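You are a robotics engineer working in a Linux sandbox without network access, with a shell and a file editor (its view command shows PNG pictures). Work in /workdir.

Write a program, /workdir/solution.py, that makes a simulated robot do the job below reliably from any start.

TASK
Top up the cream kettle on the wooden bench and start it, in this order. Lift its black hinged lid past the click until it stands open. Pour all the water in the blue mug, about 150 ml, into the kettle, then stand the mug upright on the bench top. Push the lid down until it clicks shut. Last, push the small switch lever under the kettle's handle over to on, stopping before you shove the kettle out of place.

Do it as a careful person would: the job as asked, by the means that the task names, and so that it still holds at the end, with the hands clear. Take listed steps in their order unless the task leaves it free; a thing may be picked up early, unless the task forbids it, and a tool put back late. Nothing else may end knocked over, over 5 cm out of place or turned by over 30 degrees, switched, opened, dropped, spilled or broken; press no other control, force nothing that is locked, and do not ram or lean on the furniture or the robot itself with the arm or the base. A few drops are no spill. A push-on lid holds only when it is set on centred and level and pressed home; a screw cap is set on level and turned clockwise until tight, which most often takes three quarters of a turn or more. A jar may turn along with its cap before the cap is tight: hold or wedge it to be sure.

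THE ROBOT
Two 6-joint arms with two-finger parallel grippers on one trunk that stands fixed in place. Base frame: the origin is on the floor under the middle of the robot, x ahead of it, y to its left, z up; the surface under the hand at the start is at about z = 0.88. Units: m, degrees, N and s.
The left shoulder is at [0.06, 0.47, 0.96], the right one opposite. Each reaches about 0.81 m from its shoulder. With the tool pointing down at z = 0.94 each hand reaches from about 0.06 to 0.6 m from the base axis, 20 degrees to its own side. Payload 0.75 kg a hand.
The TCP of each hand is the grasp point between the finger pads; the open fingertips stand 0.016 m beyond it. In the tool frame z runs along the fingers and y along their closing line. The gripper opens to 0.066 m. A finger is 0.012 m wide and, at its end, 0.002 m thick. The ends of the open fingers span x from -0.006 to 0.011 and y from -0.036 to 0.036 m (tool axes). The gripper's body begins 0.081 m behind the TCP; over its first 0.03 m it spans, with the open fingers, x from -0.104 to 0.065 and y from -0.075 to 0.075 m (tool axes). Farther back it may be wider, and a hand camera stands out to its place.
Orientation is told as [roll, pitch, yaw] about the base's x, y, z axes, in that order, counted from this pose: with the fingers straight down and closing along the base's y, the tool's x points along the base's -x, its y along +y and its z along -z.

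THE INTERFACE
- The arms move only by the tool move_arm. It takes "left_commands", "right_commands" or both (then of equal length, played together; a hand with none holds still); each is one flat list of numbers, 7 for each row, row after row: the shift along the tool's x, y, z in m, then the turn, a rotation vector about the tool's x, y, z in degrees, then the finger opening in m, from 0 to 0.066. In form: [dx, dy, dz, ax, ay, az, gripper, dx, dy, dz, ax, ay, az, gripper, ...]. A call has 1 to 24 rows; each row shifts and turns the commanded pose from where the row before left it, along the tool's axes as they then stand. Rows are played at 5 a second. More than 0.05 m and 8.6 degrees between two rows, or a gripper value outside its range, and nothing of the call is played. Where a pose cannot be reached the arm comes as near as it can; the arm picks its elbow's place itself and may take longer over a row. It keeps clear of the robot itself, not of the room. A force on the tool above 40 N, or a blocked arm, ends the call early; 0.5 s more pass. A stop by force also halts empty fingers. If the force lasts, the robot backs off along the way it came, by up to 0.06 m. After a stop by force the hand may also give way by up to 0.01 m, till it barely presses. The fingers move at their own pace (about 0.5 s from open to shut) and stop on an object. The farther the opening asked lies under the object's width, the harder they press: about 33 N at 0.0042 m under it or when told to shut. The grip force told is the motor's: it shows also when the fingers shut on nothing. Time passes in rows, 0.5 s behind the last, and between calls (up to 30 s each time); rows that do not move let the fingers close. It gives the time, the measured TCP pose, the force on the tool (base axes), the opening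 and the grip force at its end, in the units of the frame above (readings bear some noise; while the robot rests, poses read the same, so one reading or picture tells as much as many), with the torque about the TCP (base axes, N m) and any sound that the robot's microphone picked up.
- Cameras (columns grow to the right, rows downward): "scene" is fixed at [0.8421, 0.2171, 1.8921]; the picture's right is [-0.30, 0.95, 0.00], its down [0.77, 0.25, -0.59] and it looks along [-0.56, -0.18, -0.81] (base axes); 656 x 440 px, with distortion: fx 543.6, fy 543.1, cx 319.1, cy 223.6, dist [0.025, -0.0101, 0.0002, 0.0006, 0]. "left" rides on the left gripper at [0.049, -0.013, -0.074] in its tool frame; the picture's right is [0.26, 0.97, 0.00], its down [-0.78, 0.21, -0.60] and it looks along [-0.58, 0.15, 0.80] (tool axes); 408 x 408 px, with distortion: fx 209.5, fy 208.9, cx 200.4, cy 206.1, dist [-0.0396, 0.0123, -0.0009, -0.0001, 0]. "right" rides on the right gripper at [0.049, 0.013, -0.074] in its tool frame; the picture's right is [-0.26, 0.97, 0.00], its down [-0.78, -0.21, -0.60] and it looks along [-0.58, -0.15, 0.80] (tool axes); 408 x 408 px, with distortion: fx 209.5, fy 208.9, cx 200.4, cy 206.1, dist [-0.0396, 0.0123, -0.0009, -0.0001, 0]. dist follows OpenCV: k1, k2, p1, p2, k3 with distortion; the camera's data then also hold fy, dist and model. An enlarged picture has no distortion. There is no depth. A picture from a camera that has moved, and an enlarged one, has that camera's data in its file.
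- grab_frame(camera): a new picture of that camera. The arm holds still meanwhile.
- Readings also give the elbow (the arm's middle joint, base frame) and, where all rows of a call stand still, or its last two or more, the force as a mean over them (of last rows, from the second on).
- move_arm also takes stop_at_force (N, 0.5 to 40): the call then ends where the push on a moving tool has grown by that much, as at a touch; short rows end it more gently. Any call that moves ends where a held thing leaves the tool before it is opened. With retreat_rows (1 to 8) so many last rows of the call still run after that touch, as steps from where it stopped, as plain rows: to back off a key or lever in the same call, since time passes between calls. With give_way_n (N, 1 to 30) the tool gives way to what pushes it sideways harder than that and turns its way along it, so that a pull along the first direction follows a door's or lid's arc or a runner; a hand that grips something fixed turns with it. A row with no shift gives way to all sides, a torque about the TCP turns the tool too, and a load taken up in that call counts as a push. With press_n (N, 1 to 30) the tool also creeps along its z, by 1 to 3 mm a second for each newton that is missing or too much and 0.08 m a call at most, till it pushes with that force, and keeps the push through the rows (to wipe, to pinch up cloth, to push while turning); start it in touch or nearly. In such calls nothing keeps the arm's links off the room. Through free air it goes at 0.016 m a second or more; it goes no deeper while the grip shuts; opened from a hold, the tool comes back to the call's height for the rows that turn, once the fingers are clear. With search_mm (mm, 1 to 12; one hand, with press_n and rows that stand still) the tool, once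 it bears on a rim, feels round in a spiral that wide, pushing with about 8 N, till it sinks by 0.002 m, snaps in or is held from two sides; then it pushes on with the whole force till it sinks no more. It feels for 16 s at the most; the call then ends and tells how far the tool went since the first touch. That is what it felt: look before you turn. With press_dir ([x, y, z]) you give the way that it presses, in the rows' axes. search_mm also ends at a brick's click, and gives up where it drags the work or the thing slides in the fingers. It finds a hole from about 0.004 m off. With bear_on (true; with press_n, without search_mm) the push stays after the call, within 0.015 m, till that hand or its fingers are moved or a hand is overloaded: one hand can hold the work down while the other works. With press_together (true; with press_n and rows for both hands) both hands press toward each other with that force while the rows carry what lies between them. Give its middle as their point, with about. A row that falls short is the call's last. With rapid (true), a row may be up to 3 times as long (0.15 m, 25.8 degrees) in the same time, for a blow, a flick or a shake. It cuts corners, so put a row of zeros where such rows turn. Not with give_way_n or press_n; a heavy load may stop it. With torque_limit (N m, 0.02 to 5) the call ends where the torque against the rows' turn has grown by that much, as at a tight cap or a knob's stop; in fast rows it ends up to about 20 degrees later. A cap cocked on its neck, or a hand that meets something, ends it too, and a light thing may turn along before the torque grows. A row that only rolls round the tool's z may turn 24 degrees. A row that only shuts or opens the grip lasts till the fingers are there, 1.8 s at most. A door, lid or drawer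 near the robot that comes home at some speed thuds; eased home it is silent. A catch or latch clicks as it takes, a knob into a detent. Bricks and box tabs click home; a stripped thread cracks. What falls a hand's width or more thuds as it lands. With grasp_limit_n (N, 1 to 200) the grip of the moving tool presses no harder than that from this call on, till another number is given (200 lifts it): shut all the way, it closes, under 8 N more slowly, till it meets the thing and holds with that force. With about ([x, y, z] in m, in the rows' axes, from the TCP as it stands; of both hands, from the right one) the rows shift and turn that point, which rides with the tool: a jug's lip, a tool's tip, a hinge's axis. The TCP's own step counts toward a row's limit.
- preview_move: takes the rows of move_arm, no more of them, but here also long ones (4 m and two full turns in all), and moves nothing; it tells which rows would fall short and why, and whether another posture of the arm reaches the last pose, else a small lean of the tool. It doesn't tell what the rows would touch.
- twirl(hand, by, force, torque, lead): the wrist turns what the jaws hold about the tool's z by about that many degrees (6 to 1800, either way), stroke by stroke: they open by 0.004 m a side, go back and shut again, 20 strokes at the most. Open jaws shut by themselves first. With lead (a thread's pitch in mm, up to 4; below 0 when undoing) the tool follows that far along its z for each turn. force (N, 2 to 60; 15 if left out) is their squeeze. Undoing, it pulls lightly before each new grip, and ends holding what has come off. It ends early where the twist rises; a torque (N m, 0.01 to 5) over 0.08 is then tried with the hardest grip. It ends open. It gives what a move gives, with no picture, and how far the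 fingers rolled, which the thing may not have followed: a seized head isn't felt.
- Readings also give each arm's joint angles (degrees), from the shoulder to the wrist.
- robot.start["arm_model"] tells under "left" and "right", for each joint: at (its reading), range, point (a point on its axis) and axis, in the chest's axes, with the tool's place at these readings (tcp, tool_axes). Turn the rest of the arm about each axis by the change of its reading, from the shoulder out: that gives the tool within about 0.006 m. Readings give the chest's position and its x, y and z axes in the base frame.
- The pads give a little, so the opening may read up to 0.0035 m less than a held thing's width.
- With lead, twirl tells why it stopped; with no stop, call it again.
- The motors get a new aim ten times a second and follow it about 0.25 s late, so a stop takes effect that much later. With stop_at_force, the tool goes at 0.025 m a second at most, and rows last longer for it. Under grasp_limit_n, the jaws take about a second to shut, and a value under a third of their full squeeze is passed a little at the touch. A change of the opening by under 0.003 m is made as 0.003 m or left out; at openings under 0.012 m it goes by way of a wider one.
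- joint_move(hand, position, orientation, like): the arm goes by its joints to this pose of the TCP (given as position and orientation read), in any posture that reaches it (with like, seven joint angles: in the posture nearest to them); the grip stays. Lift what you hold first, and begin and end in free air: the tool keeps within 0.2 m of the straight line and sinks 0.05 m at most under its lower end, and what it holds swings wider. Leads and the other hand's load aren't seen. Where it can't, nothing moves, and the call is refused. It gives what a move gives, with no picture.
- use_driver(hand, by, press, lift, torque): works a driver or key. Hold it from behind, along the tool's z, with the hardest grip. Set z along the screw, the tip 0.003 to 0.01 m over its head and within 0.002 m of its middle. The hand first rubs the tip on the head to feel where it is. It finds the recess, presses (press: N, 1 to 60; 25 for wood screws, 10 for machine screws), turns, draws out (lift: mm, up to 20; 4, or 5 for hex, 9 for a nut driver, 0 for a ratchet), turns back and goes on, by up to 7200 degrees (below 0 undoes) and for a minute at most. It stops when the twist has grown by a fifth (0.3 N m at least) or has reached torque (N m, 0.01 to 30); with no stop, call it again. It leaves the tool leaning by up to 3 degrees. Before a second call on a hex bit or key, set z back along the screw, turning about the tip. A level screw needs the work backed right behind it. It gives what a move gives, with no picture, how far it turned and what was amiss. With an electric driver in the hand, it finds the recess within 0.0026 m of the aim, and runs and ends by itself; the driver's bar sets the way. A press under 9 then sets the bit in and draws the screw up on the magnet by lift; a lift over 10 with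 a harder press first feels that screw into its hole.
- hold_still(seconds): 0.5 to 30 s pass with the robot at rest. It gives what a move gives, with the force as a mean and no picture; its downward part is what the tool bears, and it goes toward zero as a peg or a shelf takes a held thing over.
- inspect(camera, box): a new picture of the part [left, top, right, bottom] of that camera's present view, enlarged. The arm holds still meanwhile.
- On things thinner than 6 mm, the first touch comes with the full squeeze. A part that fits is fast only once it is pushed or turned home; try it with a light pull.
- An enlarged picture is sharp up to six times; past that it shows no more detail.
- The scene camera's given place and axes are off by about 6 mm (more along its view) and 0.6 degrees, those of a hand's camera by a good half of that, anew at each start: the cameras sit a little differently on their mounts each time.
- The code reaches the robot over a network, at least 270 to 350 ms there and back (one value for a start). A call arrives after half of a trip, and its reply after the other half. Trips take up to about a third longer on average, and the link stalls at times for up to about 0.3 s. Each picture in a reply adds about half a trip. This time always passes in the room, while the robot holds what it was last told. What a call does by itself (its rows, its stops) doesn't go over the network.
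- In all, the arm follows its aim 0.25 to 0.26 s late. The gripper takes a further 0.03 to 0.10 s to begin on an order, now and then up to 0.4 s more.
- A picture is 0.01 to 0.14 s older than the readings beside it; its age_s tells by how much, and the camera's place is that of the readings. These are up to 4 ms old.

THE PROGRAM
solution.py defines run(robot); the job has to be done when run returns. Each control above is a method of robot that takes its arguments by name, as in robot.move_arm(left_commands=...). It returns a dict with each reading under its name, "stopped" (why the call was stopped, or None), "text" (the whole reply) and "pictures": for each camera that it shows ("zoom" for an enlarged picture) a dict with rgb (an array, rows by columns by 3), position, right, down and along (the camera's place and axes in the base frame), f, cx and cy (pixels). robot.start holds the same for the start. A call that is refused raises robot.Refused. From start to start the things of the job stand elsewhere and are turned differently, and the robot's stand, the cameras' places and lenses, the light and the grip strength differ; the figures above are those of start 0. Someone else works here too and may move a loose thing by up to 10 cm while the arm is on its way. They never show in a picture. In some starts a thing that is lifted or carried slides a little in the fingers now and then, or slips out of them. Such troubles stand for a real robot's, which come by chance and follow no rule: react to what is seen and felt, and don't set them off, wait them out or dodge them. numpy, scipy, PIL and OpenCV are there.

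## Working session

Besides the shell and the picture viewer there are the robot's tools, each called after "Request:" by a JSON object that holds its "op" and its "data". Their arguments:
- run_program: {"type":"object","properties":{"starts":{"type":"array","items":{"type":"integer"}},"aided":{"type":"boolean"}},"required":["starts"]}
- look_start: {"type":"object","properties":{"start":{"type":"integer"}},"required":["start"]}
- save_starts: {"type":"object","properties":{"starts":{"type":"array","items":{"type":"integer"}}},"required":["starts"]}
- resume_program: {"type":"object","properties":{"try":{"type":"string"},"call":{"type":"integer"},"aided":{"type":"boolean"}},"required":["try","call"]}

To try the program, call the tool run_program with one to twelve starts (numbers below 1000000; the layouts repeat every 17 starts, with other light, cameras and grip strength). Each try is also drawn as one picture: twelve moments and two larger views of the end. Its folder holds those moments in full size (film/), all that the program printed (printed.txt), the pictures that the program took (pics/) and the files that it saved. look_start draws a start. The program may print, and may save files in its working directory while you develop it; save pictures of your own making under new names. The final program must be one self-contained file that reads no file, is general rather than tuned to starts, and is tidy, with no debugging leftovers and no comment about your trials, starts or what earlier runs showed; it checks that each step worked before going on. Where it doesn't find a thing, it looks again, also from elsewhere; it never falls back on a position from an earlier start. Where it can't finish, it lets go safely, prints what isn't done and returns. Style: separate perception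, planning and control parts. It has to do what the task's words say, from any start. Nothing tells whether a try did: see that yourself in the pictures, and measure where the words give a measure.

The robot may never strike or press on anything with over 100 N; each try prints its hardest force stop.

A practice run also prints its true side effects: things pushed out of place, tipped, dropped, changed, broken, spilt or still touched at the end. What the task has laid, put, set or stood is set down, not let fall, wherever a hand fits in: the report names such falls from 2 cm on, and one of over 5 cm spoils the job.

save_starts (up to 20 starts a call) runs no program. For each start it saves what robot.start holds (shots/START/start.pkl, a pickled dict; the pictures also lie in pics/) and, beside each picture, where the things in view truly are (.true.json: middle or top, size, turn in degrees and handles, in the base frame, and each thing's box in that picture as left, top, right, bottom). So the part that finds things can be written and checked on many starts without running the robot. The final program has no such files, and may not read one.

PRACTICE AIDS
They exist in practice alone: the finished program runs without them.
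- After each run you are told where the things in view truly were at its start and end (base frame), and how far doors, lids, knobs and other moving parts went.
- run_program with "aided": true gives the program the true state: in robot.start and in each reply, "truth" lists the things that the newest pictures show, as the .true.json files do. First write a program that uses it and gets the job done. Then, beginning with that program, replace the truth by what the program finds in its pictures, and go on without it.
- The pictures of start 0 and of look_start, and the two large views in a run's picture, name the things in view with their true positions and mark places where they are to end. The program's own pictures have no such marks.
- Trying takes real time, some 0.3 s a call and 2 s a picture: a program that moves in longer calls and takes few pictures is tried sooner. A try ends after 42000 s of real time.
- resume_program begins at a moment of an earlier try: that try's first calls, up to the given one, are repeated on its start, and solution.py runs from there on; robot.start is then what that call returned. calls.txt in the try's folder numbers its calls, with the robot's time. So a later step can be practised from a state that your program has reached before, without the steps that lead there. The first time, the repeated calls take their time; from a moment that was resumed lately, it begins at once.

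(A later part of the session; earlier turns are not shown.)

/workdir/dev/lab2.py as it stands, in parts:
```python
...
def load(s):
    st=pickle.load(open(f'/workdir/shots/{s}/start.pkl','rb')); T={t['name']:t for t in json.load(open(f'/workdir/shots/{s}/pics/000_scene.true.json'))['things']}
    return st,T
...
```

```bash
cd /workdir/dev; cat p6_arm.py p6b_plan.py p7_hand.py
```

```text
# ---------------------------------------------------------------------------
# Planning: the arm's kinematics.
# ---------------------------------------------------------------------------

class Arm:
    """Waist, shoulder, elbow and a wrist of roll, bend and spin, with the elbow up."""

    def __init__(self, start, side):
        model = start["arm_model"][side]
        points = np.array(model["point"]) + start["chest position"]
        self.shoulder = points[1]
        self.upper = np.linalg.norm(points[3] - points[1])
        self.fore = np.linalg.norm(points[5] - points[3])
        self.hand = np.linalg.norm(np.array(model["tcp"]) + start["chest position"] - points[5])

    def bearing(self, point):
        return azimuth(point - self.shoulder)

    def wrist(self, tool):
        return tool[:3, 3] - self.hand * tool[:3, 2]

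    def stretch(self, tool):
        """The share of the arm's full length that a pose takes."""
        return np.linalg.norm(self.wrist(tool) - self.shoulder) / (self.upper + self.fore)

    def angles(self, tool):
        out = self.wrist(tool) - self.shoulder
        length = min(np.linalg.norm(out), self.upper + self.fore - 1e-6)
        at_shoulder, at_wrist = (np.degrees(np.arccos((a * a + length ** 2 - b * b) / (2 * a * length)))
                                 for a, b in ((self.upper, self.fore), (self.fore, self.upper)))
        lean = np.degrees(np.arctan2(np.hypot(*out[:2]), out[2]))
        forearm = turn(Z, azimuth(out)) @ turn(Y, lean + at_wrist)
        local = forearm.T @ tool[:3, :3]
        return np.array([azimuth(out), lean - at_shoulder, at_shoulder + at_wrist,
                         azimuth(local[:, 2]), np.degrees(np.arccos(np.clip(local[2, 2], -1, 1))),
                         np.degrees(np.arctan2(local[2, 1], -local[2, 0]))])

    def joints(self, angles):
        """The places of elbow and wrist, and the tool's pose."""
        waist, shoulder, elbow, roll, bend, spin = angles
        upper = turn(Z, waist) @ turn(Y, shoulder)
        forearm = upper @ turn(Y, elbow)
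        axes = forearm @ turn(Z, roll) @ turn(Y, bend) @ turn(Z, spin)
        elbow_place = self.shoulder + self.upper * upper[:, 2]
        wrist_place = elbow_place + self.fore * forearm[:, 2]
        return elbow_place, wrist_place, pose(wrist_place + self.hand * axes[:, 2], axes)

    def tool(self, angles):
        return self.joints(angles)[2]

    def forearm(self, angles):
        """The forearm's pose at the wrist, from the first three joints."""
        _, wrist, straight = self.joints([*angles, 0.0, 0.0, 0.0])
        return pose(wrist, straight[:3, :3])

    def trail(self, angles, way):
        """How far weight and friction leave the first three joints off their command."""
        out = np.hypot(*(self.forearm(angles)[:2, 3] - self.shoulder[:2])) - 0.35
        return np.array([0.0, 0.84 + 4.4 * out, 0.3]) - way * [0.15, 0.92 + 2.1 * out, 0.38]

    def give(self, tool, force):
        """How far the first three joints, and the wrist as a whole, spring under a force at the tool."""
        angles = self.angles(tool)
        elbow, wrist, _ = self.joints(angles)
        about_shoulder, about_elbow, about_wrist = np.cross(tool[:3, 3] - [self.shoulder, elbow, wrist], force)
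        hinge = heading(angles[0] + 90.0)
        return np.array([about_shoulder[2] / 1.5, about_shoulder @ hinge / 2.4, about_elbow @ hinge / 2.7]), about_wrist / 1.5
# ---------------------------------------------------------------------------
# Planning: room round the hand, and the poses of each step.
# ---------------------------------------------------------------------------

WIDE = 0.066
PAD = np.array([0.004, 0.0, 0.008])
TIP = np.array([0.0045, 0.0, 0.016])
TIP_EDGE = np.array([0.009, 0.0, 0.016])
HAND_BOXES = [((-0.037, -0.075, -0.111), (0.037, 0.075, -0.078)),
              ((0.037, -0.024, -0.095), (0.065, 0.024, -0.072)),
              ((-0.104, -0.025, -0.135), (-0.037, 0.025, -0.081)),
              ((-0.025, -0.03, -0.23), (0.025, 0.03, -0.111))]
MUG_HANDLE_BOX = ((0.039, -0.007, 0.017), (0.077, 0.007, 0.087))
# The mug's tilt, how far its lip is short of the kettle's mouth, and the swerve that keeps the hand off the lid.
POUR_STAGES = [(10, 0.10, 0), (28, 0.055, 0), (42, 0.025, 0), (52, 0.022, 5), (62, 0.02, 10),
               (74, 0.018, 15), (88, 0.015, 17), (105, 0.012, 17)]
MOUTH = np.array([-0.008, 0.0, KETTLE_RIM_HEIGHT])


def thinned(*clouds, cell=0.01):
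    points = np.concatenate(clouds)
    return points[np.unique(np.round(points / cell), axis=0, return_index=True)[1]]


def surface_points(*surfaces):
    return thinned(*(surface.first[:, :3] for surface in surfaces))


KETTLE_POINTS = thinned(surface_points(SURFACES["base"], SURFACES["wall"], SURFACES["handle"]),
                        ring(0.059, KETTLE_RIM_HEIGHT, DARK).points,
                        spaced([(-0.04, 0.043, 0.212), (-0.08, 0.0, 0.212), (-0.04, -0.043, 0.212)], 0.008))
LID_POINTS = thinned(surface_points(turned_surface(LID_PROFILE, DARK)), surface_points(SURFACES["knob"]) + KNOB * X)
MUG_POINTS = surface_points(SURFACES["mug"], SURFACES["mug handle"])
PRESS_POINTS = np.concatenate([box_points(*box) for box in [PRESS_PLATE, PRESS_COLUMN, PRESS_BEAM, *PRESS_STEEL]]
                              + [surface_points(tube_surface(PRESS_LEVER, 0.012, DARK))])


def obstacles(kettle, lid, press, mug=None):
    """Points on everything that a hand has to keep clear of."""
    things = [(kettle, KETTLE_POINTS), (kettle @ lid_placing(lid), LID_POINTS), (press, PRESS_POINTS), (mug, MUG_POINTS)]
    return np.concatenate([carry(at, points) for at, points in things if at is not None])


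def box_gap(points, low, high):
    return np.sqrt((np.maximum(np.maximum(low - points, points - high), 0) ** 2).sum(1).min())


def mug_gap(mug, points):
    local = carry(inv(mug), points)
    beside = np.hypot(local[:, 0], local[:, 1]) - 0.039
    beyond = np.abs(local[:, 2] - MUG_HEIGHT / 2) - MUG_HEIGHT / 2
    return min(np.hypot(np.maximum(beside, 0), np.maximum(beyond, 0)).min(), box_gap(local, *MUG_HANDLE_BOX))


def clearance(arm, tool, points, opening=WIDE, tips=True):
    """The least distance from hand and forearm to these points and to the bench."""
    half = opening / 2
    boxes = HAND_BOXES + [((-0.03, -half - 0.031, -0.078), (0.03, half + 0.031, -0.04))]
    if tips:
        boxes.append(((-0.015, -half - 0.016, -0.04), (0.018, half + 0.016, 0.016)))
    local = carry(inv(tool), points)
    elbow, wrist, _ = arm.joints(arm.angles(tool))
    share = np.clip((points - elbow) @ (wrist - elbow) / arm.fore ** 2, 0, 1)
    forearm = np.linalg.norm(points - elbow - share[:, None] * (wrist - elbow), axis=1).min() - 0.03
    lowest = carry(tool, np.concatenate([box_corners(*box) for box in boxes]))[:, 2].min()
    return min(forearm, lowest - BENCH_Z, *(box_gap(local, *box) for box in boxes))


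def strain(arm, tool):
    """Zero for an easy posture, and above one near the ends of the arm's range."""
    _, _, elbow, roll, bend, spin = arm.angles(tool)
    return max(0.0, (arm.stretch(tool) - 0.85) / 0.11, (elbow - 125) / 30, (abs(roll) - 110) / 50,
               (bend - 90) / 30, (25 - bend) / 18, (abs(spin) - 125) / 40)


def tightness(gap, ample):
    """Zero with ample room, and above one where less than a third of it is left."""
    return max(0.0, 1.5 * (1 - gap / ample))


def cost(*burdens):
    return sum(burden ** 2 + 20 * max(burden - 1, 0) for burden in burdens)


def rim_hold(arm, kettle, above=0.0, back=0.0):
    """Shut fingers lying across the rim, in front of the lid."""
    spot = carry(kettle, [-0.049, -0.001, KETTLE_RIM_HEIGHT])
    bearing = arm.bearing(spot) + np.clip(wrap(azimuth(kettle[:, 0]) - 52 - arm.bearing(spot)), -12, 12)
    return placed(TIP_EDGE, spot + above * Z - back * heading(bearing), aim(bearing, 27))


def knob_hold(arm, kettle, angle):
    """Pads on the knob of a lid at this angle; on its way it only pivots between them."""
    level = aim(arm.bearing(carry(kettle, KNOB)), 20)
    lid = kettle @ lid_placing(angle)
    closing = lid[:3, :3] @ kettle[:3, :3].T @ level[:, 1]
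    along = unit(level[:, 2] - closing * (closing @ level[:, 2]))
    return placed(PAD, carry(lid, KNOB), np.c_[np.cross(closing, along), closing, along])


def wall_pinch(mug, bearing, dip):
    """Pads on the mug's wall, on its right side as seen along the bearing."""
    depth = np.interp(dip, [35, 60], [0.016, 0.024])
    chord = depth / np.tan(np.radians(dip - 11.6)) + 0.0095 * np.sin(np.radians(dip))
    edge = (mug[:3, 3] + (MUG_RIM_RADIUS - 0.002) * heading(bearing - 90) + (MUG_HEIGHT - depth) * Z
            + (chord / 2 - 0.0095 * np.sin(np.radians(dip))) * heading(bearing))
    return placed(TIP_EDGE, edge, aim(bearing, dip))


def lip_spot(lip_angle):
    return MUG_RIM_RADIUS * heading(lip_angle) + MUG_HEIGHT * Z


def pour_path(kettle, held, lip_angle, direction):
    """Tool poses that tip a held mug over the kettle, with its lip as low as is safe."""
    top = carry(kettle, KETTLE_POINTS[KETTLE_POINTS[:, 2] > 0.17])
    path = []
    for tilt, short, swerve in POUR_STAGES:
        bearing = direction + swerve
        mug = placed(lip_spot(lip_angle), carry(kettle, MOUTH) + 0.028 * Z - short * heading(bearing),
                     turn(heading(bearing + 90), tilt) @ turn(Z, bearing - lip_angle))
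        while mug_gap(mug, top) < 0.018 or box_gap(carry(held @ inv(mug), top), *HAND_BOXES[0]) < 0.022:
            mug = pose(0.003 * Z) @ mug
        path.append(mug @ inv(held))
    return path


class Pouring(NamedTuple):
    cost: float
    lip_angle: float
    direction: float


def plan_pouring(arm, kettle, points, held):
    """The side of the rim to pour over, and the bearing to pour along."""
    opposite = azimuth(-inv(held)[:3, 3])
    plans = []
    for aside, swerve in itertools.product((-20, 0, 20), (-10, 0, 10, 20)):
        lip_angle, direction = opposite + aside, arm.bearing(kettle[:3, 3]) + 90 + swerve + aside / 2
        path = pour_path(kettle, held, lip_angle, direction)
        drop = carry(inv(kettle) @ path[3] @ held, lip_spot(lip_angle))[2] - KETTLE_RIM_HEIGHT
        burden = cost(max(strain(arm, tool) for tool in path), abs(aside) / 45, max(drop - 0.04, 0) / 0.05,
                      tightness(min(clearance(arm, tool, points, 0.01) for tool in path), 0.035))
        plans.append(Pouring(burden, lip_angle, direction))
    return min(plans)


def plan_pinch(arm, mug, kettle, points):
    """The grip on the mug that is clear of everything and pours best."""
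    options = []
    for swerve, dip in itertools.product(range(-75, 61, 15), (38, 46, 54)):
        bearing = arm.bearing(mug[:3, 3]) + swerve
        handle = wrap(azimuth(mug[:, 0]) - bearing + 90)
        tool = wall_pinch(mug, bearing, dip)
        above = [pose(height * Z) @ tool for height in (0.0, 0.06)]
        room = min(clearance(arm, at, points, 0.035) for at in above)
        burden = cost(max(strain(arm, at) for at in above), tightness(room, 0.045), abs(swerve) / 120, (54 - dip) / 40,
                      max(0.0, 62 - abs(handle + 12)) / 17, max(0.0, abs(handle) - 110) / 70)
        options.append((burden, swerve, dip, tool, handle, room))
    options.sort(key=lambda option: option[0])
    scored = [(o[0] + plan_pouring(arm, kettle, points, inv(o[3]) @ mug).cost, *o) for o in options[:6]]
    return min(scored, key=lambda o: o[0])


def switch_touch(kettle, rotation, above):
    return placed(TIP_EDGE, carry(kettle @ switch_placing(0), [0.113, 0.0, 0.042 + above]), rotation)


def plan_switch(arm, kettle, points):
    """Tool axes with which the fingertips come down on the switch."""
    spot = switch_touch(kettle, np.eye(3), 0.0)[:3, 3]
    options = []
    for swerve, dip, roll in itertools.product(range(-45, 16, 7), (25, 32, 39, 46, 53, 60), range(-90, 91, 30)):
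        rotation = aim(arm.bearing(spot) + swerve, dip, roll)
        tools = [switch_touch(kettle, rotation, above) for above in (-0.012, 0.03)]
        burden = max(strain(arm, tool) for tool in tools)
        if burden < 1.3:
            room = min(clearance(arm, tool, points, 0.0, tips=False) for tool in tools)
            options.append((cost(burden, tightness(room, 0.03), abs(roll) / 200), swerve, dip, roll, room, burden, rotation))
    return min(options, key=lambda option: option[0])
# ---------------------------------------------------------------------------
# Control: one arm with its gripper and camera.
# ---------------------------------------------------------------------------

class Trouble(Exception):
    """A step has not worked."""


class Hand:
    """Takes and gives true poses, which differ from the read ones by what its camera last showed."""

    def __init__(self, robot, side):
        self.robot, self.side = robot, side
        self.arm = Arm(robot.start, side)
        self.reading = robot.start
        self.command = self.read
        self.opening, self.weight = WIDE, 0.0
        self.offset, self.twist = np.zeros(3), np.eye(3)
        self.way, self.trim, self.wrist_trim = np.zeros(3), np.zeros(3), np.eye(3)
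        view = View(robot.start["pictures"][side])
        self.read_mount = inv(self.read) @ view.camera
        fingers = fit_shape(view, fingers_outline, self.read, view.eye, [0.3] * 3 + [0.003] * 3, 15)
        self.mount = inv(fingers.pose) @ view.camera if fingers.support > 0.6 else self.read_mount

    @property
    def read(self):
        angles = Rotation.from_euler("xyz", self.reading[self.side + "_orientation"], degrees=True)
        return pose(self.reading[self.side + "_position"], angles.as_matrix() @ TOOL_DOWN)

    @property
    def tool(self):
        return self.as_true(self.read)

    @property
    def width(self):
        return self.reading[self.side + "_grip_width"]

    def as_true(self, read):
        return pose(read[:3, 3] + self.offset, self.twist @ read[:3, :3])

    def as_read(self, tool):
        return pose(tool[:3, 3] - self.offset, self.twist.T @ tool[:3, :3])

    def play(self, commands, **options):
        """Send commanded poses as rows; gives why they were stopped, or None."""
        path = stepped([self.command, *commands], 0.045, 8.0)
        for first in range(0, len(path), 24):
            rows = []
            for command in path[first:first + 24]:
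                step = inv(self.command) @ command
                rows += [*step[:3, 3], *turn_vector(step[:3, :3]), self.opening]
                self.command = command
            self.reading = self.robot.move_arm(**{self.side + "_commands": [float(v) for v in rows]}, **options)
            if self.reading["stopped"]:
                self.command = self.read
                return self.reading["stopped"]
        return None

    def led(self, path, force):
        """Commands that lead the soft joints by as much as they will trail along a path of read poses."""
        commands, before = [], self.arm.angles(self.read)[:3]
        for read in path:
            angles = self.arm.angles(read)[:3]
            moving = np.abs(angles - before) > 0.04
            self.way, before = np.where(moving, np.sign(angles - before), self.way), np.where(moving, angles, before)
            joint_give, wrist_give = self.arm.give(read, force)
            forearm = self.arm.forearm(angles)
            ahead = self.arm.forearm(angles - self.arm.trail(angles, self.way) + self.trim + joint_give)
            wrist = self.wrist_trim @ turn_by(wrist_give @ forearm[:3, :3])
            commands.append(ahead @ pose(rotation=wrist) @ inv(forearm) @ read)
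        return commands

    def move(self, *tools, step=0.025, angle=6.0, push=(0.0, 0.0, 0.0), **options):
        path = stepped([self.read, *map(self.as_read, tools)], step, angle)
        return self.play(self.led(path, np.array(push) + self.weight * Z), **options)

    def learn(self, tool, gain=0.7):
        """Trim the lead by how far the arm, in free air, has come to rest off a pose."""
        wanted, reached = self.as_read(tool), self.read
        angles = [self.arm.angles(read)[:3] for read in (wanted, reached)]
        wrists = [(inv(self.arm.forearm(a)) @ read)[:3, :3] for a, read in zip(angles, (wanted, reached))]
        self.trim = np.clip(self.trim + gain * (angles[0] - angles[1]), -3.0, 3.0)
        wrist_trim = turn_vector(self.wrist_trim) + gain * turn_vector(wrists[0] @ wrists[1].T)
        self.wrist_trim = turn_by(np.clip(wrist_trim, -4.0, 4.0))

    def settle(self, tool, tolerance=0.002, **options):
        """Move through free air until the hand rests at a pose; gives how far off it is."""
        for _ in range(5):
            if self.move(tool, **options):
                raise Trouble(f"the {self.side} arm met something on its way")
            self.learn(tool)
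            if apart(self.tool, tool)[0] < tolerance:
                break
        return apart(self.tool, tool)[0]

    def grip(self, opening, **options):
        self.opening = opening
        return self.play([self.command] * 2, **options)

    def look(self):
        """A picture with the camera at its true pose, and the fingers left out."""
        view = View(self.robot.grab_frame(camera=self.side)["pictures"][self.side])
        view.read = view.camera @ inv(self.read_mount)
        view.tool = self.as_true(view.read)
        view.camera = view.tool @ self.mount
        for finger in finger_corners(np.r_[FINGER, FINGER_ROOT], self.width):
            view.cover(carry(view.tool, finger), 3)
        return view

    def correct(self, view, seen, known):
        """Take a thing that a view shows at one pose to be truly at another."""
        tool = known @ inv(seen) @ view.tool
        self.offset, self.twist = tool[:3, 3] - view.read[:3, 3], tool[:3, :3] @ view.read[:3, :3].T
```

```bash
cd /workdir/dev; cat base.py lab2.py ../solution.py mont.py tplan.py tfind.py
```

```text
import pickle,json,sys,os,time
for f in ['p0_head','p1_geometry','p3_edges']: exec(open(f'/workdir/dev/{f}.py').read())
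from mont import montage
np.set_printoptions(suppress=True,precision=4,linewidth=160)
def draw(view,outline,s=1.5,im=None,reach=2):
    if im is None: im=cv2.resize(view.picture['rgb'],None,fx=s,fy=s,interpolation=cv2.INTER_CUBIC)
    here,across,gap,st=nearest_edges(view,outline,reach)
    fr=view.sample(view.free,here)
    for p,g,t,f in zip(here,gap,st,fr):
        c=(0,255,0) if t>0.2 and abs(g)<1.5 else ((255,0,0) if f>0.5 else (0,0,255))
        cv2.circle(im,tuple(np.round(((p+0.5)*s-0.5)*8).astype(int).tolist()),8,c,-1,cv2.LINE_AA,3)
    return im
def ray(view,uv):
    p=view.picture; K=np.array([[p['f'],0,p['cx']],[0,p.get('fy',p['f']),p['cy']],[0,0,1]])
    xy=cv2.undistortPoints(np.array(uv,float).reshape(-1,1,2),K,np.array(p.get('dist',np.zeros(5)))).reshape(-1,2)
    return np.c_[xy,np.ones(len(xy))]@view.camera[:3,:3].T
def rectify(view,frame,xr,yr,res):
    """picture resampled on the x-y plane of frame"""
    xs=np.arange(xr[0],xr[1],res); ys=np.arange(yr[1],yr[0],-res)
    P=np.stack([*np.meshgrid(xs,ys),np.zeros((len(ys),len(xs)))],-1)
    uv=view.pixels(carry(frame,P)).astype(np.float32)
    im=cv2.remap(view.picture['rgb'],uv[...,0],uv[...,1],cv2.INTER_CUBIC)
    im=(255*(im/255.)**0.6).astype(np.uint8)
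    for x in np.arange(np.ceil(xr[0]*100),xr[1]*100):
        c=int(round((x/100-xr[0])/res)); im[::4,c:c+1]=(0,255,255); cv2.putText(im,str(int(x)),(c+2,12),0,0.4,(255,0,0),1)
    for y in np.arange(np.ceil(yr[0]*100),yr[1]*100):
        r=int(round((yr[1]-y/100)/res)); im[r:r+1,::4]=(0,255,255); cv2.putText(im,str(int(y)),(2,r-2),0,0.4,(255,0,0),1)
    return im
def read_pose(r,side): return pose(r[side+'_position'],Rotation.from_euler('xyz',r[side+'_orientation'],degrees=True).as_matrix()@TOOL_DOWN)
"""experiment harness on the real Hand"""
from base import *
for f in ['p4_shapes','p5_find','p6_arm','p6b_plan','p7_hand']: exec(open(f'/workdir/dev/{f}.py').read())
from functools import partial
LOG=[]; MOVES=[]
def truth(r): return {t['name']:t for t in r.get('truth',[])}
def save(): pickle.dump(LOG,open('log.pkl','wb')); pickle.dump(MOVES,open('moves.pkl','wb'))
def true_kettle(T): 
    k=T['kettle']; return standing(np.array(k['centre'])-0.031*heading(k['yaw']),k['yaw'])
def true_mug(T): 
    k=T['mug']; return standing(np.array(k['centre'])-0.019*heading(k['yaw']),k['yaw'])
def extra(r): return [l for l in r['text'].split('\n') if not l.startswith(('left_','right_','chest','clock','right joints','left joints','stop'))]
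class LabHand(Hand):
    def play(s,commands,**o):
        r=super().play(commands,**o); e=extra(s.reading)
        MOVES.append(dict(side=s.side,cmd=s.command,read=s.read,reading={k:v for k,v in s.reading.items() if k not in('pictures','truth')}))
        if e or r: print('   !',s.side,s.reading['clock'],(r or '')[:75],*e)
        return r
    def say(s,tag,target=None,frame=np.eye(4)):
        r=s.reading; T=s.tool
        print(tag,s.side[0],r['clock'],'pad',np.round(carry(inv(frame)@T,PAD)*1000,1),'' if target is None else f'err {np.round(inv(frame)[:3,:3]@(T-target)[:3,3]*1000,1)} {apart(T,target)[1]:.1f}','F',np.round(r[s.side+'_ft_force']).astype(int),'q',np.round(r[s.side+'_joint angles']).astype(int)[[0,1,3,4,5,6]],'g',r[s.side+'_grip_width'],r[s.side+'_grip_force'])
    def view(s,tag=''):
        v=s.look(); LOG.append(dict(tag=tag,side=s.side,pic=v.picture,camera=v.camera,tool=v.tool,read=v.read,g=s.width,q=s.reading[s.side+'_joint angles'])); return v
    def sight(s,shape,at,tag='',spread=(4,4,4,.015,.015,.015),radius=45,use=True):
        v=s.view(tag); f=fit_shape(v,shape,at,v.tool[:3,3],spread,radius)
        if use: s.correct(v,f.pose,at)
        print('sight',tag,round(f.support,2),f.count,'dp',np.round(s.offset*1000,1),'dR',np.round(turn_vector(s.twist),1))
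        LOG[-1].update(drawn=draw(v,seen_outline(v,shape,f.pose)),fit=f.pose,at=at); return v
SC=[]
def scene(robot,P,rad,tag=''):
    if not SC: SC.append(View(robot.start['pictures']['scene'] if 'scene' in robot.start.get('pictures',{}) else robot.grab_frame(camera='scene')['pictures']['scene']))
    v=SC[0]; c=v.pixels(P); h=rad*v.pixels_per_metre(P)
    r=robot.inspect(camera='scene',box=[int(max(0,c[0]-h)),int(max(0,c[1]-h)),int(min(656,c[0]+h)),int(min(440,c[1]+h))])
    LOG.append(dict(tag=tag,side='scene',pic=r['pictures']['zoom'],truth=truth(r))); return truth(r)
def load(s):
    st=pickle.load(open(f'/workdir/shots/{s}/start.pkl','rb')); T={t['name']:t for t in json.load(open(f'/workdir/shots/{s}/pics/000_scene.true.json'))['things']}
    return st,T
def true_press(T): return standing(T['badge press ram']['centre'],0)
import sys; sys.path.insert(0,'/workdir/dev')
from lab2 import *
def run(robot):
    try: go(robot)
    finally: save()
def state(robot,K,tag,P=None):
    T=scene(robot,carry(K,[0,0,0.24]) if P is None else P,0.2,tag); k=T.get('mug',{}); print('  truth',tag,{a:b for a,b in k.items() if a not in('name','box','size','handles')},T.get('kettle lid',{}).get('now')); return T
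def go(robot):
    T=truth(robot.start); K=true_kettle(T); M=true_mug(T); P=true_press(T)
    R=LabHand(robot,'right'); L=LabHand(robot,'left')
    RR=pose([0.26,-0.33,1.19],aim(30,55)); LR=pose([0.26,0.25,1.19],aim(-45,45))
    R.move(RR); L.move(LR)
    for back,up in ((0.08,0.06),(0.025,0.02)):
        R.settle(rim_hold(R.arm,K,up,back)); R.sight(kettle_outline,K,'r')
    R.opening=0.0; R.settle(rim_hold(R.arm,K,0.006)); G=rim_hold(R.arm,K,-0.006); R.move(G,step=0.004); R.move(G,push=-8*Z); R.say('press',G,K)
    G=knob_hold(L.arm,K,0)
    for back,up in ((0.09,0.045),(0.025,0.008)):
        L.settle(pose(up*Z)@G@pose(-back*Z)); L.sight(kettle_outline,K,'l')
    L.opening=0.04; L.settle(G); L.grip(0.0); G=L.tool; up=K[:3,:3]@unit([0.25,0,1])
    for F in np.arange(1,14,1.5):
        s=L.move(pose(0.003*up)@G,push=F*up); L.say(f'lift {F}',G,K)
        if apart(L.tool,G)[0]>0.008: break
    L.move(*[knob_hold(L.arm,K,a) for a in range(20,81,10)],step=0.008,angle=3)
    L.grip(0.045); L.move(knob_hold(L.arm,K,80)@pose(-0.06*Z),LR)
    R.move(rim_hold(R.arm,K,0.02),rim_hold(R.arm,K,0.06,0.08)); R.opening=WIDE
    pts=obstacles(K,82,P); o=plan_pinch(R.arm,M,K,pts); G=o[4]; print(o[:4],o[5:])
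    b=heading(azimuth(G[:3,2]))
    for back,up in ((0.05,0.11),(0.0,0.045)):
        R.settle(pose(up*Z-back*b)@G); R.sight(mug_outline,M,'m')
    R.opening=0.03; R.settle(pose(0.03*Z)@G); R.settle(G,step=0.01); R.say('at',G); R.grip(0.0); R.say('pinch',G)
    held=inv(R.tool)@M
    def inhand(tag):
        v=R.view(tag); f=fit_shape(v,mug_outline,v.tool@held,v.tool[:3,3],(5,5,5,.003,.003,.003),12); LOG[-1]['drawn']=draw(v,seen_outline(v,mug_outline,f.pose))
        h=inv(v.tool)@f.pose; print('inhand',tag,round(f.support,2),f.count,'turn',turn_vector((inv(held)@h)[:3,:3]).round(1),'top',((carry(inv(held)@h,MUG_HEIGHT*Z)-MUG_HEIGHT*Z)*1000).round(1),'tilt',np.degrees(np.arccos(f.pose[2,2])).round(1),'g',R.width); return h
    inhand('pinched'); state(robot,K,'pinched',M[:3,3]+0.1*Z)
    R.weight=4.0; U=pose(0.05*Z)@G; R.move(U,step=0.008); R.say('up',U); R.settle(U); R.say('up',U); print(R.trim)
    held=inhand('lifted'); state(robot,K,'lifted',M[:3,3]+0.1*Z)
    pl=plan_pouring(R.arm,K,pts,held); path=pour_path(K,held,pl.lip_angle,pl.direction); print(pl)
    H=pose(0.15*Z)@G; R.move(H,path[0],step=0.012,angle=3); R.settle(path[0]); inhand('p0'); R.sight(partial(kettle_outline,lid=82),K,'k',use=False)
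    for i,p in enumerate(path[1:]):
        R.move(p,step=0.006,angle=2); R.say(f'pour {POUR_STAGES[i+1][0]}',p)
        if i in (1,3,5,6): inhand(f'p{i+1}'); state(robot,K,f'p{i+1}')
        if i in (3,4): R.weight-=0.7
    robot.hold_still(seconds=1.5)
    R.move(*path[::-1][1:],step=0.012,angle=5); held=inhand('back'); D=M@inv(held)
    R.move(pose(0.15*Z)@D,step=0.015); R.settle(pose(0.02*Z)@D); R.say('over',pose(0.02*Z)@D); held=inhand('over'); state(robot,K,'over',M[:3,3]+0.1*Z); D=M@inv(held)
    R.move(pose(-0.004*Z)@D,step=0.004); R.say('down',D); R.weight=0; R.move(pose(-0.004*Z)@D); R.say('down',D); state(robot,K,'down',M[:3,3]+0.1*Z)
    R.grip(0.03); R.move(pose(0.05*Z)@D,step=0.01); R.opening=WIDE; R.move(pose(0.12*Z-0.05*b)@D); R.sight(mug_outline,M,'end',use=False)
import sys,pickle,cv2,numpy as np
def montage(ims,out,cols=4,size=408,gamma=0.75,labels=None):
    T=[]
    for i,im in enumerate(ims):
        s=size/max(im.shape[:2]); im=cv2.resize(im,None,fx=s,fy=s,interpolation=cv2.INTER_AREA if s<1 else cv2.INTER_CUBIC)
        im=(255*(im/255.)**gamma).astype(np.uint8)
        im=np.ascontiguousarray(np.pad(im,((0,size-im.shape[0]),(0,size-im.shape[1]),(0,0))))
        if labels: cv2.putText(im,str(labels[i]),(5,16),0,0.5,(255,255,0),1)
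        T.append(im)
    while len(T)%cols: T.append(np.zeros_like(T[0]))
    cv2.imwrite(out,np.vstack([np.hstack(T[i:i+cols]) for i in range(0,len(T),cols)])[:,:,::-1])
if __name__=='__main__':
    L=pickle.load(open(sys.argv[1]+'/log.pkl','rb'))
    idx=eval(sys.argv[2]) if len(sys.argv)>2 else range(len(L))
    montage([L[i].get('drawn',L[i]['pic']['rgb']) for i in idx],'/workdir/tmp/a.png',cols=int(sys.argv[3]) if len(sys.argv)>3 else 4,size=int(sys.argv[4]) if len(sys.argv)>4 else 408,labels=[f"{i} {L[i]['tag']}" for i in idx])
from lab2 import *
print(len(KETTLE_POINTS),len(LID_POINTS),len(PRESS_POINTS))
for s in range(17):
    st,T=load(s); K=true_kettle(T); M=true_mug(T); P=true_press(T); R=Arm(st,'right'); L=Arm(st,'left'); t=time.time()
    pts=obstacles(K,82,P); o=plan_pinch(R,M,K,pts); held=inv(o[4])@M; pl=plan_pouring(R,K,pts,held); path=pour_path(K,held,pl.lip_angle,pl.direction)
    A=np.array([R.angles(p) for p in path]); t1=time.time()-t
    sw=plan_switch(L,K,obstacles(K,0,P,M))
    print(s,'%.2f %.2f sw %d dip %d h %d room %.3f'%(o[0],o[1],o[2],o[3],o[5],o[6]),'| pour aside %d swerve %d str %.2f room %.3f'%(wrap(pl.lip_angle-azimuth(-inv(held)[:3,3])),pl.direction-R.bearing(K[:3,3])-90,max(R.stretch(p) for p in path),min(clearance(R,p,pts,0.01) for p in path)),A[[0,-1],3:].round().ravel(),'| sw',np.round(sw[:6],3),'%.1f %.1f'%(t1,time.time()-t-t1))
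from lab2 import *
np.set_printoptions(precision=1)
for s in eval(sys.argv[1]):
    st,T=load(s); K=true_kettle(T); M=true_mug(T); P=true_press(T); t=time.time()
    v=View(st['pictures']['scene']); k=find_kettle(v,0); t1=time.time()-t
    if k is None: print(s,'no kettle'); continue
    f=refine(v,kettle_outline,k,k,k[:3,3],[.1,.1,.1,.001,.001,.001],(2,))
    d=(k-K)[:3,3]; hide_kettle(v,k); p=find_press(v); t2=time.time()-t; m=find_mug(v,0.7)
    o=f'{s} k {d[:2]*1000} yaw {azimuth(k[:,0])-90:.1f} sup {f.support:.2f} {f.count} | press {None if p is None else ((p-P)[:2,3]-d[:2])*1000} | mug '
    if m: 
        h=handle_scores(v,m.pose); o+=f'{((m.pose-M)[:2,3]-d[:2])*1000} {m.support:.2f} {m.count} handle {wrap(h.argmax()+azimuth(m.pose[:,0])-T["mug"]["yaw"]):.0f} {h.max():.2f}'
    print(o,'%.1f %.1f %.1f'%(t1,t2,time.time()-t))
```

View /workdir/start0/pics/000_scene.png

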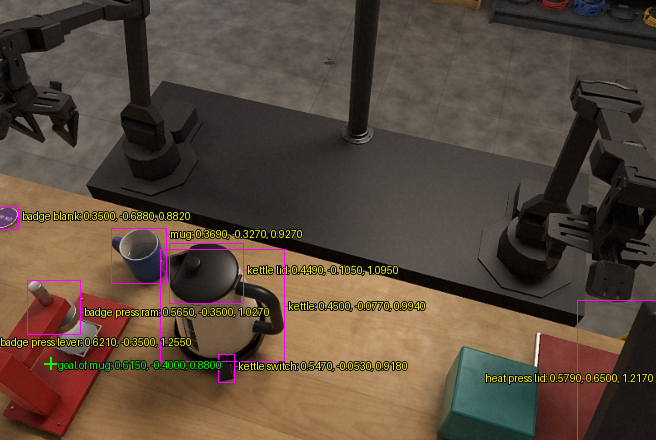

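```bash
cd /workdir/dev; python3 tplan.py; python3 - <<'E'
import json
for s in (0,11):
    T=json.load(open(f'/workdir/shots/{s}/pics/000_scene.true.json'))
    for t in T['things']: print(s,{k:v for k,v in t.items() if k!='box'})
E
ls /workdir/runs /workdir/runs/013*; cat /workdir/runs/013*/printed.txt | cut -c1-220 | head -70
```

```text
1346 199 1467
0 0.85 0.18 sw 45 dip 46 h -77 room 0.061 | pour aside 0 swerve 0 str 0.85 room 0.019 [  -1.   48.  -12. -131.   55.   38.] | sw [  1.966 -31.     32.    -90.      0.015   1.01 ] 0.8 0.4
1 0.58 0.14 sw -15 dip 46 h 58 room 0.069 | pour aside 0 swerve 0 str 0.81 room 0.024 [   0.   46.  -14. -130.   57.   38.] | sw [  0.85  -31.     32.    -90.      0.016   0.415] 0.8 0.6
2 2.06 1.56 sw -75 dip 46 h 33 room 0.032 | pour aside 0 swerve 0 str 0.90 room 0.023 [  -3.   52.  -10. -130.   53.   37.] | sw [  1.102 -38.     32.    -90.      0.016   0.651] 0.9 0.6
3 0.58 0.10 sw -30 dip 46 h -81 room 0.069 | pour aside 0 swerve 0 str 0.89 room 0.023 [  -2.   51.  -10. -130.   53.   37.] | sw [  1.244 -38.     32.    -90.      0.016   0.752] 0.9 0.5
4 0.63 0.19 sw 15 dip 46 h 135 room 0.065 | pour aside 0 swerve 0 str 0.88 room 0.023 [  -2.   50.  -11. -131.   54.   38.] | sw [  1.454 -31.     32.    -90.      0.012   0.674] 0.9 0.5
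5 0.54 0.10 sw -30 dip 46 h 104 room 0.058 | pour aside 0 swerve 0 str 0.81 room 0.024 [   0.   46.  -14. -130.   57.   38.] | sw [  0.851 -31.     32.    -90.      0.016   0.416] 0.9 0.6
6 0.54 0.10 sw -30 dip 46 h 72 room 0.050 | pour aside 0 swerve 0 str 0.83 room 0.024 [  -0.   47.  -13. -131.   56.   38.] | sw [  0.717 -38.     39.    -90.      0.027   0.703] 0.9 0.7
7 0.65 0.12 sw 30 dip 46 h 110 room 0.069 | pour aside 0 swerve 0 str 0.88 room 0.022 [  -2.   50.  -11. -131.   54.   38.] | sw [  1.442 -31.     32.    -90.      0.012   0.654] 0.9 0.5
8 0.64 0.09 sw 15 dip 46 h 123 room 0.068 | pour aside 0 swerve 0 str 0.90 room 0.022 [  -3.   52.  -10. -130.   53.   37.] | sw [  0.171 -45.     39.    -60.      0.024   0.063] 0.9 0.7
9 0.87 0.41 sw -60 dip 38 h 53 room 0.071 | pour aside 0 swerve -10 str 0.88 room 0.022 [ -20.   39.   12. -129.   54.   33.] | sw [  0.227 -45.     39.    -60.      0.024   0.182] 0.9 0.7
10 0.86 0.10 sw -30 dip 46 h -108 room 0.069 | pour aside 0 swerve 0 str 0.93 room 0.024 [  -3.   55.   -9. -130.   51.   36.] | sw [  0.827 -38.     32.    -90.      0.016   0.386] 0.9 0.7
11 1.01 0.30 sw 45 dip 38 h -79 room 0.058 | pour aside 0 swerve 0 str 0.91 room 0.022 [  -3.   42.   -8. -141.   43.   45.] | sw [  7.22  -38.     32.    -90.      0.016   1.248] 0.9 0.4
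12 4.40 0.06 sw 15 dip 46 h -91 room 0.069 | pour aside 20 swerve 0 str 0.97 room 0.022 [ -24.   63.   19. -143.   58.   58.] | sw [  1.643 -38.     32.    -90.      0.012   0.78 ] 0.9 0.6
13 1.49 0.06 sw 15 dip 46 h 72 room 0.069 | pour aside 20 swerve 0 str 0.96 room 0.023 [ -24.   60.   20. -143.   60.   58.] | sw [  0.515 -45.     39.    -90.      0.024   0.456] 0.9 0.7
14 2.34 1.12 sw 30 dip 38 h -64 room 0.024 | pour aside 0 swerve 0 str 0.95 room 0.023 [  -4.   48.   -7. -139.   40.   43.] | sw [  1.687 -38.     32.    -90.      0.011   0.76 ] 0.9 0.6
15 0.82 0.18 sw 30 dip 46 h 129 room 0.064 | pour aside 0 swerve 0 str 0.86 room 0.020 [  -1.   49.  -12. -131.   55.   38.] | sw [  1.633 -31.     32.    -90.      0.014   0.899] 0.9 0.5
16 2.53 0.71 sw -75 dip 46 h -135 room 0.034 | pour aside 0 swerve 0 str 0.96 room 0.024 [  -3.   54.  -10. -130.   52.   36.] | sw [  0.905 -38.     32.    -90.      0.016   0.477] 1.1 0.7
0 {'name': 'kettle lid', 'centre': [0.449, -0.105, 1.095], 'handles': [[0.45, -0.121, 1.118]], 'moves': 'turns', 'axis': [-1.0, 0.0, 0.0], 'pivot': [0.45, -0.046, 1.095], 'now': -0.0, 'shut_open': [0.0, 82.0]}
0 {'name': 'mug', 'centre': [0.369, -0.327, 0.927], 'size': [0.116, 0.078, 0.095], 'yaw': -95.0, 'tilt': 0, 'foot_top_z': [0.88, 0.975], 'handles': [[0.364, -0.38, 0.935]]}
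0 {'name': 'kettle', 'centre': [0.45, -0.077, 0.994], 'size': [0.219, 0.156, 0.196], 'yaw': 90.0, 'tilt': 0, 'foot_top_z': [0.896, 1.092], 'handles': [[0.45, 0.017, 1.009]]}
0 {'name': 'merchandise bench', 'top': [0.615, -0.4, 0.88], 'size': [2.76, 0.72], 'yaw': -90.0}
0 {'name': 'kettle switch', 'centre': [0.547, -0.053, 0.918], 'handles': [[0.551, -0.05, 0.922]], 'moves': 'turns', 'axis': [-0.5, 0.87, 0.0], 'pivot': [0.513, -0.072, 0.918], 'now': -0.0, 'shut_open': [0.0, 14.0]}
0 {'name': 'heat press heat knob', 'centre': [0.4, 0.427, 0.932], 'handles': [[0.398, 0.427, 0.932]], 'moves': 'turns', 'axis': [1.0, 0.0, 0.0], 'pivot': [0.41, 0.427, 0.932], 'now': 0.0, 'shut_open': [0.0, 270.0]}
0 {'name': 'badge press ram', 'centre': [0.565, -0.35, 1.027], 'moves': 'slides', 'axis': [0.0, 0.0, -1.0], 'now': -0.0, 'shut_open': [0.0, 0.078]}
0 {'name': 'heat press lid', 'centre': [0.579, 0.65, 1.217], 'handles': [[0.427, 0.65, 1.434]], 'moves': 'turns', 'axis': [0.0, 1.0, 0.0], 'pivot': [0.75, 0.65, 1.025], 'now': 55.0, 'shut_open': [-1.0, 55.0]}
0 {'name': 'badge press lever', 'centre': [0.621, -0.35, 1.255], 'handles': [[0.6, -0.35, 1.3]], 'moves': 'turns', 'axis': [0.0, -1.0, 0.0], 'pivot': [0.69, -0.35, 1.105], 'now': -0.0, 'shut_open': [0.0, 60.0]}
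0 {'name': 'badge blank', 'centre': [0.35, -0.688, 0.882], 'size': [0.058, 0.058, 0.005], 'yaw': -90.0, 'tilt': 0, 'foot_top_z': [0.88, 0.885]}
0 {'name': 'badge blank', 'centre': [0.44, -0.688, 0.882], 'size': [0.058, 0.058, 0.005], 'yaw': -90.0, 'tilt': 0, 'foot_top_z': [0.88, 0.885]}
11 {'name': 'kettle lid', 'centre': [0.504, -0.047, 1.095], 'handles': [[0.505, -0.063, 1.118]], 'moves': 'turns', 'axis': [-1.0, 0.0, 0.0], 'pivot': [0.505, 0.012, 1.095], 'now': -0.0, 'shut_open': [0.0, 82.0]}
11 {'name': 'mug', 'centre': [0.362, -0.275, 0.927], 'size': [0.116, 0.078, 0.095], 'yaw': -89.0, 'tilt': 0, 'foot_top_z': [0.88, 0.975], 'handles': [[0.363, -0.328, 0.935]]}
11 {'name': 'kettle', 'centre': [0.505, -0.019, 0.994], 'size': [0.219, 0.156, 0.196], 'yaw': 90.0, 'tilt': 0, 'foot_top_z': [0.896, 1.092], 'handles': [[0.505, 0.075, 1.009]]}
11 {'name': 'merchandise bench', 'top': [0.565, -0.5, 0.88], 'size': [2.76, 0.72], 'yaw': -90.0}
11 {'name': 'kettle switch', 'centre': [0.602, 0.005, 0.918], 'handles': [[0.606, 0.008, 0.922]], 'moves': 'turns', 'axis': [-0.5, 0.87, 0.0], 'pivot': [0.568, -0.014, 0.918], 'now': -0.0, 'shut_open': [0.0, 14.0]}
11 {'name': 'heat press lid', 'centre': [0.529, 0.55, 1.217], 'handles': [[0.377, 0.55, 1.434]], 'moves': 'turns', 'axis': [0.0, 1.0, 0.0], 'pivot': [0.7, 0.55, 1.025], 'now': 55.0, 'shut_open': [-1.0, 55.0]}
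11 {'name': 'badge press ram', 'centre': [0.515, -0.45, 1.027], 'moves': 'slides', 'axis': [0.0, 0.0, -1.0], 'now': -0.0, 'shut_open': [0.0, 0.078]}
11 {'name': 'heat press heat knob', 'centre': [0.35, 0.327, 0.932], 'handles': [[0.348, 0.327, 0.932]], 'moves': 'turns', 'axis': [1.0, 0.0, 0.0], 'pivot': [0.36, 0.327, 0.932], 'now': 0.0, 'shut_open': [0.0, 270.0]}
11 {'name': 'badge press lever', 'centre': [0.571, -0.45, 1.255], 'handles': [[0.55, -0.45, 1.3]], 'moves': 'turns', 'axis': [0.0, -1.0, 0.0], 'pivot': [0.64, -0.45, 1.105], 'now': -0.0, 'shut_open': [0.0, 60.0]}
11 {'name': 'heat press power switch', 'centre': [0.356, 0.277, 0.934], 'handles': [[0.351, 0.277, 0.933]], 'moves': 'turns', 'axis': [0.0, 1.0, 0.0], 'pivot': [0.358, 0.277, 0.934], 'now': -12.0, 'shut_open': [-12.0, 12.0]}
11 {'name': 'badge blank', 'centre': [0.405, -0.63, 0.882], 'size': [0.058, 0.058, 0.005], 'yaw': -90.0, 'tilt': 0, 'foot_top_z': [0.88, 0.885]}
11 {'name': 'badge blank', 'centre': [0.495, -0.63, 0.882], 'size': [0.058, 0.058, 0.005], 'yaw': -90.0, 'tilt': 0, 'foot_top_z': [0.88, 0.885]}
11 {'name': 'badge blank', 'centre': [0.585, -0.63, 0.882], 'size': [0.058, 0.058, 0.005], 'yaw': -90.0, 'tilt': 0, 'foot_top_z': [0.88, 0.885]}
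/workdir/runs:
002_start0
003_start0
004_start0
005_start8
006_start0
007_start13
007_start7
008_start0
009_start0
010_start0
011_start0
012_start0
013_start0

/workdir/runs/013_start0:
calls.txt
film
film.png
log.pkl
moves.pkl
pics
printed.txt
solution.py
sight r 0.74 111 dp [ 3.1 -7.   6.8] dR [2.9 0.5 0.5]
sight r 0.86 100 dp [ 4.8 -9.4  5.3] dR [3.4 0.8 0.3]
press r 15.9 pad [-50.5   3.3 215.6] err [1.5 0.5 1.4] 0.7 F [10  9 16] q [ 42  -6 110 -19  15  17] g 0.0 22.8
sight l 0.69 54 dp [6.4 5.3 0.4] dR [-0.5  3.3  1.3]
sight l 0.71 80 dp [ 8.   6.1 -1.1] dR [-1.   3.2  1.3]
lift 1.0 l 27.1 pad [-11.9   0.3 238.5] err [0.7 1.2 0.5] 1.0 F [-14  20 -14] q [58 33 54 -3 23 -1] g 0.0227 33.0
lift 2.5 l 28.2 pad [-11.8   0.3 238.4] err [0.8 1.2 0.4] 1.1 F [ 3 -7 -1] q [58 33 54 -2 23 -1] g 0.0227 32.6
lift 4.0 l 29.2 pad [-12.1   0.4 238.4] err [0.5 1.3 0.4] 0.9 F [-12  16 -15] q [58 33 54 -3 23 -1] g 0.0227 33.4
lift 5.5 l 30.3 pad [-11.8  -0.2 241.5] err [0.8 0.7 3.4] 0.7 F [-1  2 -7] q [58 33 54 -3 23  0] g 0.0227 33.5
lift 7.0 l 31.3 pad [ -7.6  -4.3 258.3] err [ 5.1 -3.2 20. ] 1.4 F [  0   2 -12] q [57 32 53 -3 22  0] g 0.0224 32.9
(np.float64(0.853783045784627), 0.180625, 45, 46) (np.float64(-77.50846910873906), np.float64(0.06091309068887709))
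sight m 0.89 64 dp [10.8  3.2  8.4] dR [ 3.9 -0.9 -0.3]
sight m 0.81 74 dp [8.7 0.3 9.1] dR [ 4.4 -1.7 -0.2]
at r 54.0 pad [ 407.9 -309.9  965.3] err [0.7 0.4 0.5] 0.3 F [2 0 7] q [  7  -4 122  46  53 -92] g 0.0298 0.1
pinch r 55.5 pad [ 408.1 -310.1  965.2] err [0.9 0.1 0.4] 0.6 F [2 1 7] q [  7  -4 123  47  53 -92] g 0.0054 32.8
inhand pinched 0.77 45 turn [-2.3  2.8 -3.4] top [-3.9  1.9  1.2] tilt 3.6 g 0.0054
  truth pinched {'centre': [0.368, -0.321, 0.928], 'yaw': -103.0, 'tilt': 3, 'foot_top_z': [0.878, 0.979]} 81.9
up r 58.6 pad [ 409.1 -309.5 1015.1] err [1.8 0.8 0.3] 1.0 F [  0   2 -15] q [  7  -8 116  42  60 -85] g 0.0051 32.8
up r 60.6 pad [ 408.7 -310.2 1015.4] err [1.5 0.1 0.6] 0.4 F [15  1 -6] q [  7  -8 116  42  60 -84] g 0.0051 32.9
[-0.1286  0.265   0.4896]
inhand lifted 0.89 56 turn [-1.1  3.3 -3.8] top [-4.3  1.4  0.4] tilt 3.1 g 0.0051
  truth lifted {'centre': [0.367, -0.32, 0.979], 'yaw': -102.0, 'tilt': 2, 'foot_top_z': [0.928, 1.029]} 81.9
Pouring(cost=np.float64(0.5110675683402977), lip_angle=np.float64(-95.66319410921649), direction=np.float64(142.8524145717015))
inhand p0 0.93 59 turn [-0.3 -0.5 -0.1] top [-0.1  0.2  0. ] tilt 9.7 g 0.0051
sight k 0.38 25 dp [8.7 0.3 9.1] dR [ 4.4 -1.7 -0.2]
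pour 28 r 74.6 pad [ 549.2 -187.9 1152.2] err [-1.5  1.5 -3.1] 0.4 F [19 12  4] q [ 35  11  71 -15  53 -24] g 0.0051 33.0
pour 42 r 77.4 pad [ 518.2 -164.1 1188.6] err [-1.8  2.1 -6.8] 0.6 F [11 10 -3] q [ 44   7  74 -35  54 -15] g 0.0051 32.8
inhand p2 0.83 51 turn [-1.7  0.1 -0.5] top [-0.6  0.5  1.1] tilt 39.7 g 0.0051
  truth p2 {'centre': [0.493, -0.186, 1.127], 'yaw': -124.0, 'tilt': 38, 'foot_top_z': [1.06, 1.193]} 81.9
pour 52 r 80.5 pad [ 513.4 -153.8 1188.8] err [-1.2  0.1 -4.5] 1.0 F [16 15  4] q [ 47   5  80 -44  46 -15] g 0.0051 33.1
pour 62 r 82.7 pad [ 505.5 -144.7 1188.7] err [-1.5 -1.9 -4. ] 1.1 F [13 15  2] q [ 48   3  88 -57  38 -10] g 0.0051 32.6
inhand p4 0.83 50 turn [-2.7  0.1 -0.5] top [-0.5  0.6  1.6] tilt 58.7 g 0.0051
  truth p4 {'centre': [0.499, -0.18, 1.126], 'yaw': -116.0, 'tilt': 56, 'foot_top_z': [1.062, 1.191]} 81.9
pour 74 r 85.8 pad [ 494.3 -134.8 1187.3] err [-0.5 -3.  -1.1] 1.1 F [12 14  3] q [ 50   0  97 -81  31   5] g 0.0051 32.7
pour 88 r 88.2 pad [ 475.9 -123.9 1186.4] err [-0.3 -0.8 -6.9] 1.3 F [13 14  0] q [  52    0  105 -109   33   24] g 0.0048 33.3
inhand p6 0.82 49 turn [-2.8  0.8 -0.6] top [-0.7  0.9  2. ] tilt 84.0 g 0.0048
  truth p6 {'centre': [0.496, -0.173, 1.132], 'yaw': -111.0, 'tilt': 80, 'foot_top_z': [1.079, 1.185]} 81.9
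pour 105 r 92.0 pad [ 452.4 -116.8 1207.1] err [-0.3 -2.2 -4.5] 1.3 F [4 2 4] q [  55   -1  111 -132   44   33] g 0.0048 33.4
inhand p7 0.84 54 turn [-2.9  0.9 -1.2] top [-1.3  1.1  1.9] tilt 100.9 g 0.0048
  truth p7 {'centre': [0.485, -0.172, 1.162], 'yaw': -113.0, 'tilt': 97, 'foot_top_z': [1.11, 1.214]} 81.9
inhand back 0.94 56 turn [-2.2  0.6 -0.3] top [-0.3  0.5  1.1] tilt 7.7 g 0.0048
over r 110.4 pad [ 406.4 -311.4  984.7] err [-0.2  1.4 -1.2] 0.2 F [  0   0 -13] q [  8  -6 119  41  56 -91] g 0.0048 33.3
inhand over 0.85 53 turn [ 0.5  0.5 -0.2] top [-0.3 -0.2 -0.4] tilt 0.8 g 0.0048
  truth over {'centre': [0.367, -0.324, 0.947], 'yaw': -99.0, 'tilt': 1, 'foot_top_z': [0.899, 0.995]} 81.9
down r 113.3 pad [ 406.1 -311.5  966.7] err [-0.6  1.5  0.8] 0.3 F [ 2 -2  8] q [  8  -4 121  41  54 -92] g 0.0048 33.3
down r 114.3 pad [ 406.5 -312.   966.2] err [-0.2  0.9  0.3] 0.6 F [ 2  0 11] q [  8  -4 121  42  54 -93] g 0.0048 33.2
  truth down {'centre': [0.366, -0.325, 0.928], 'yaw': -100.0, 'tilt': 1, 'foot_top_z': [0.88, 0.976]} 81.9
sight end 0.95 111 dp [8.7 0.3 9.1] dR [ 4.4 -1.7 -0.2]
```

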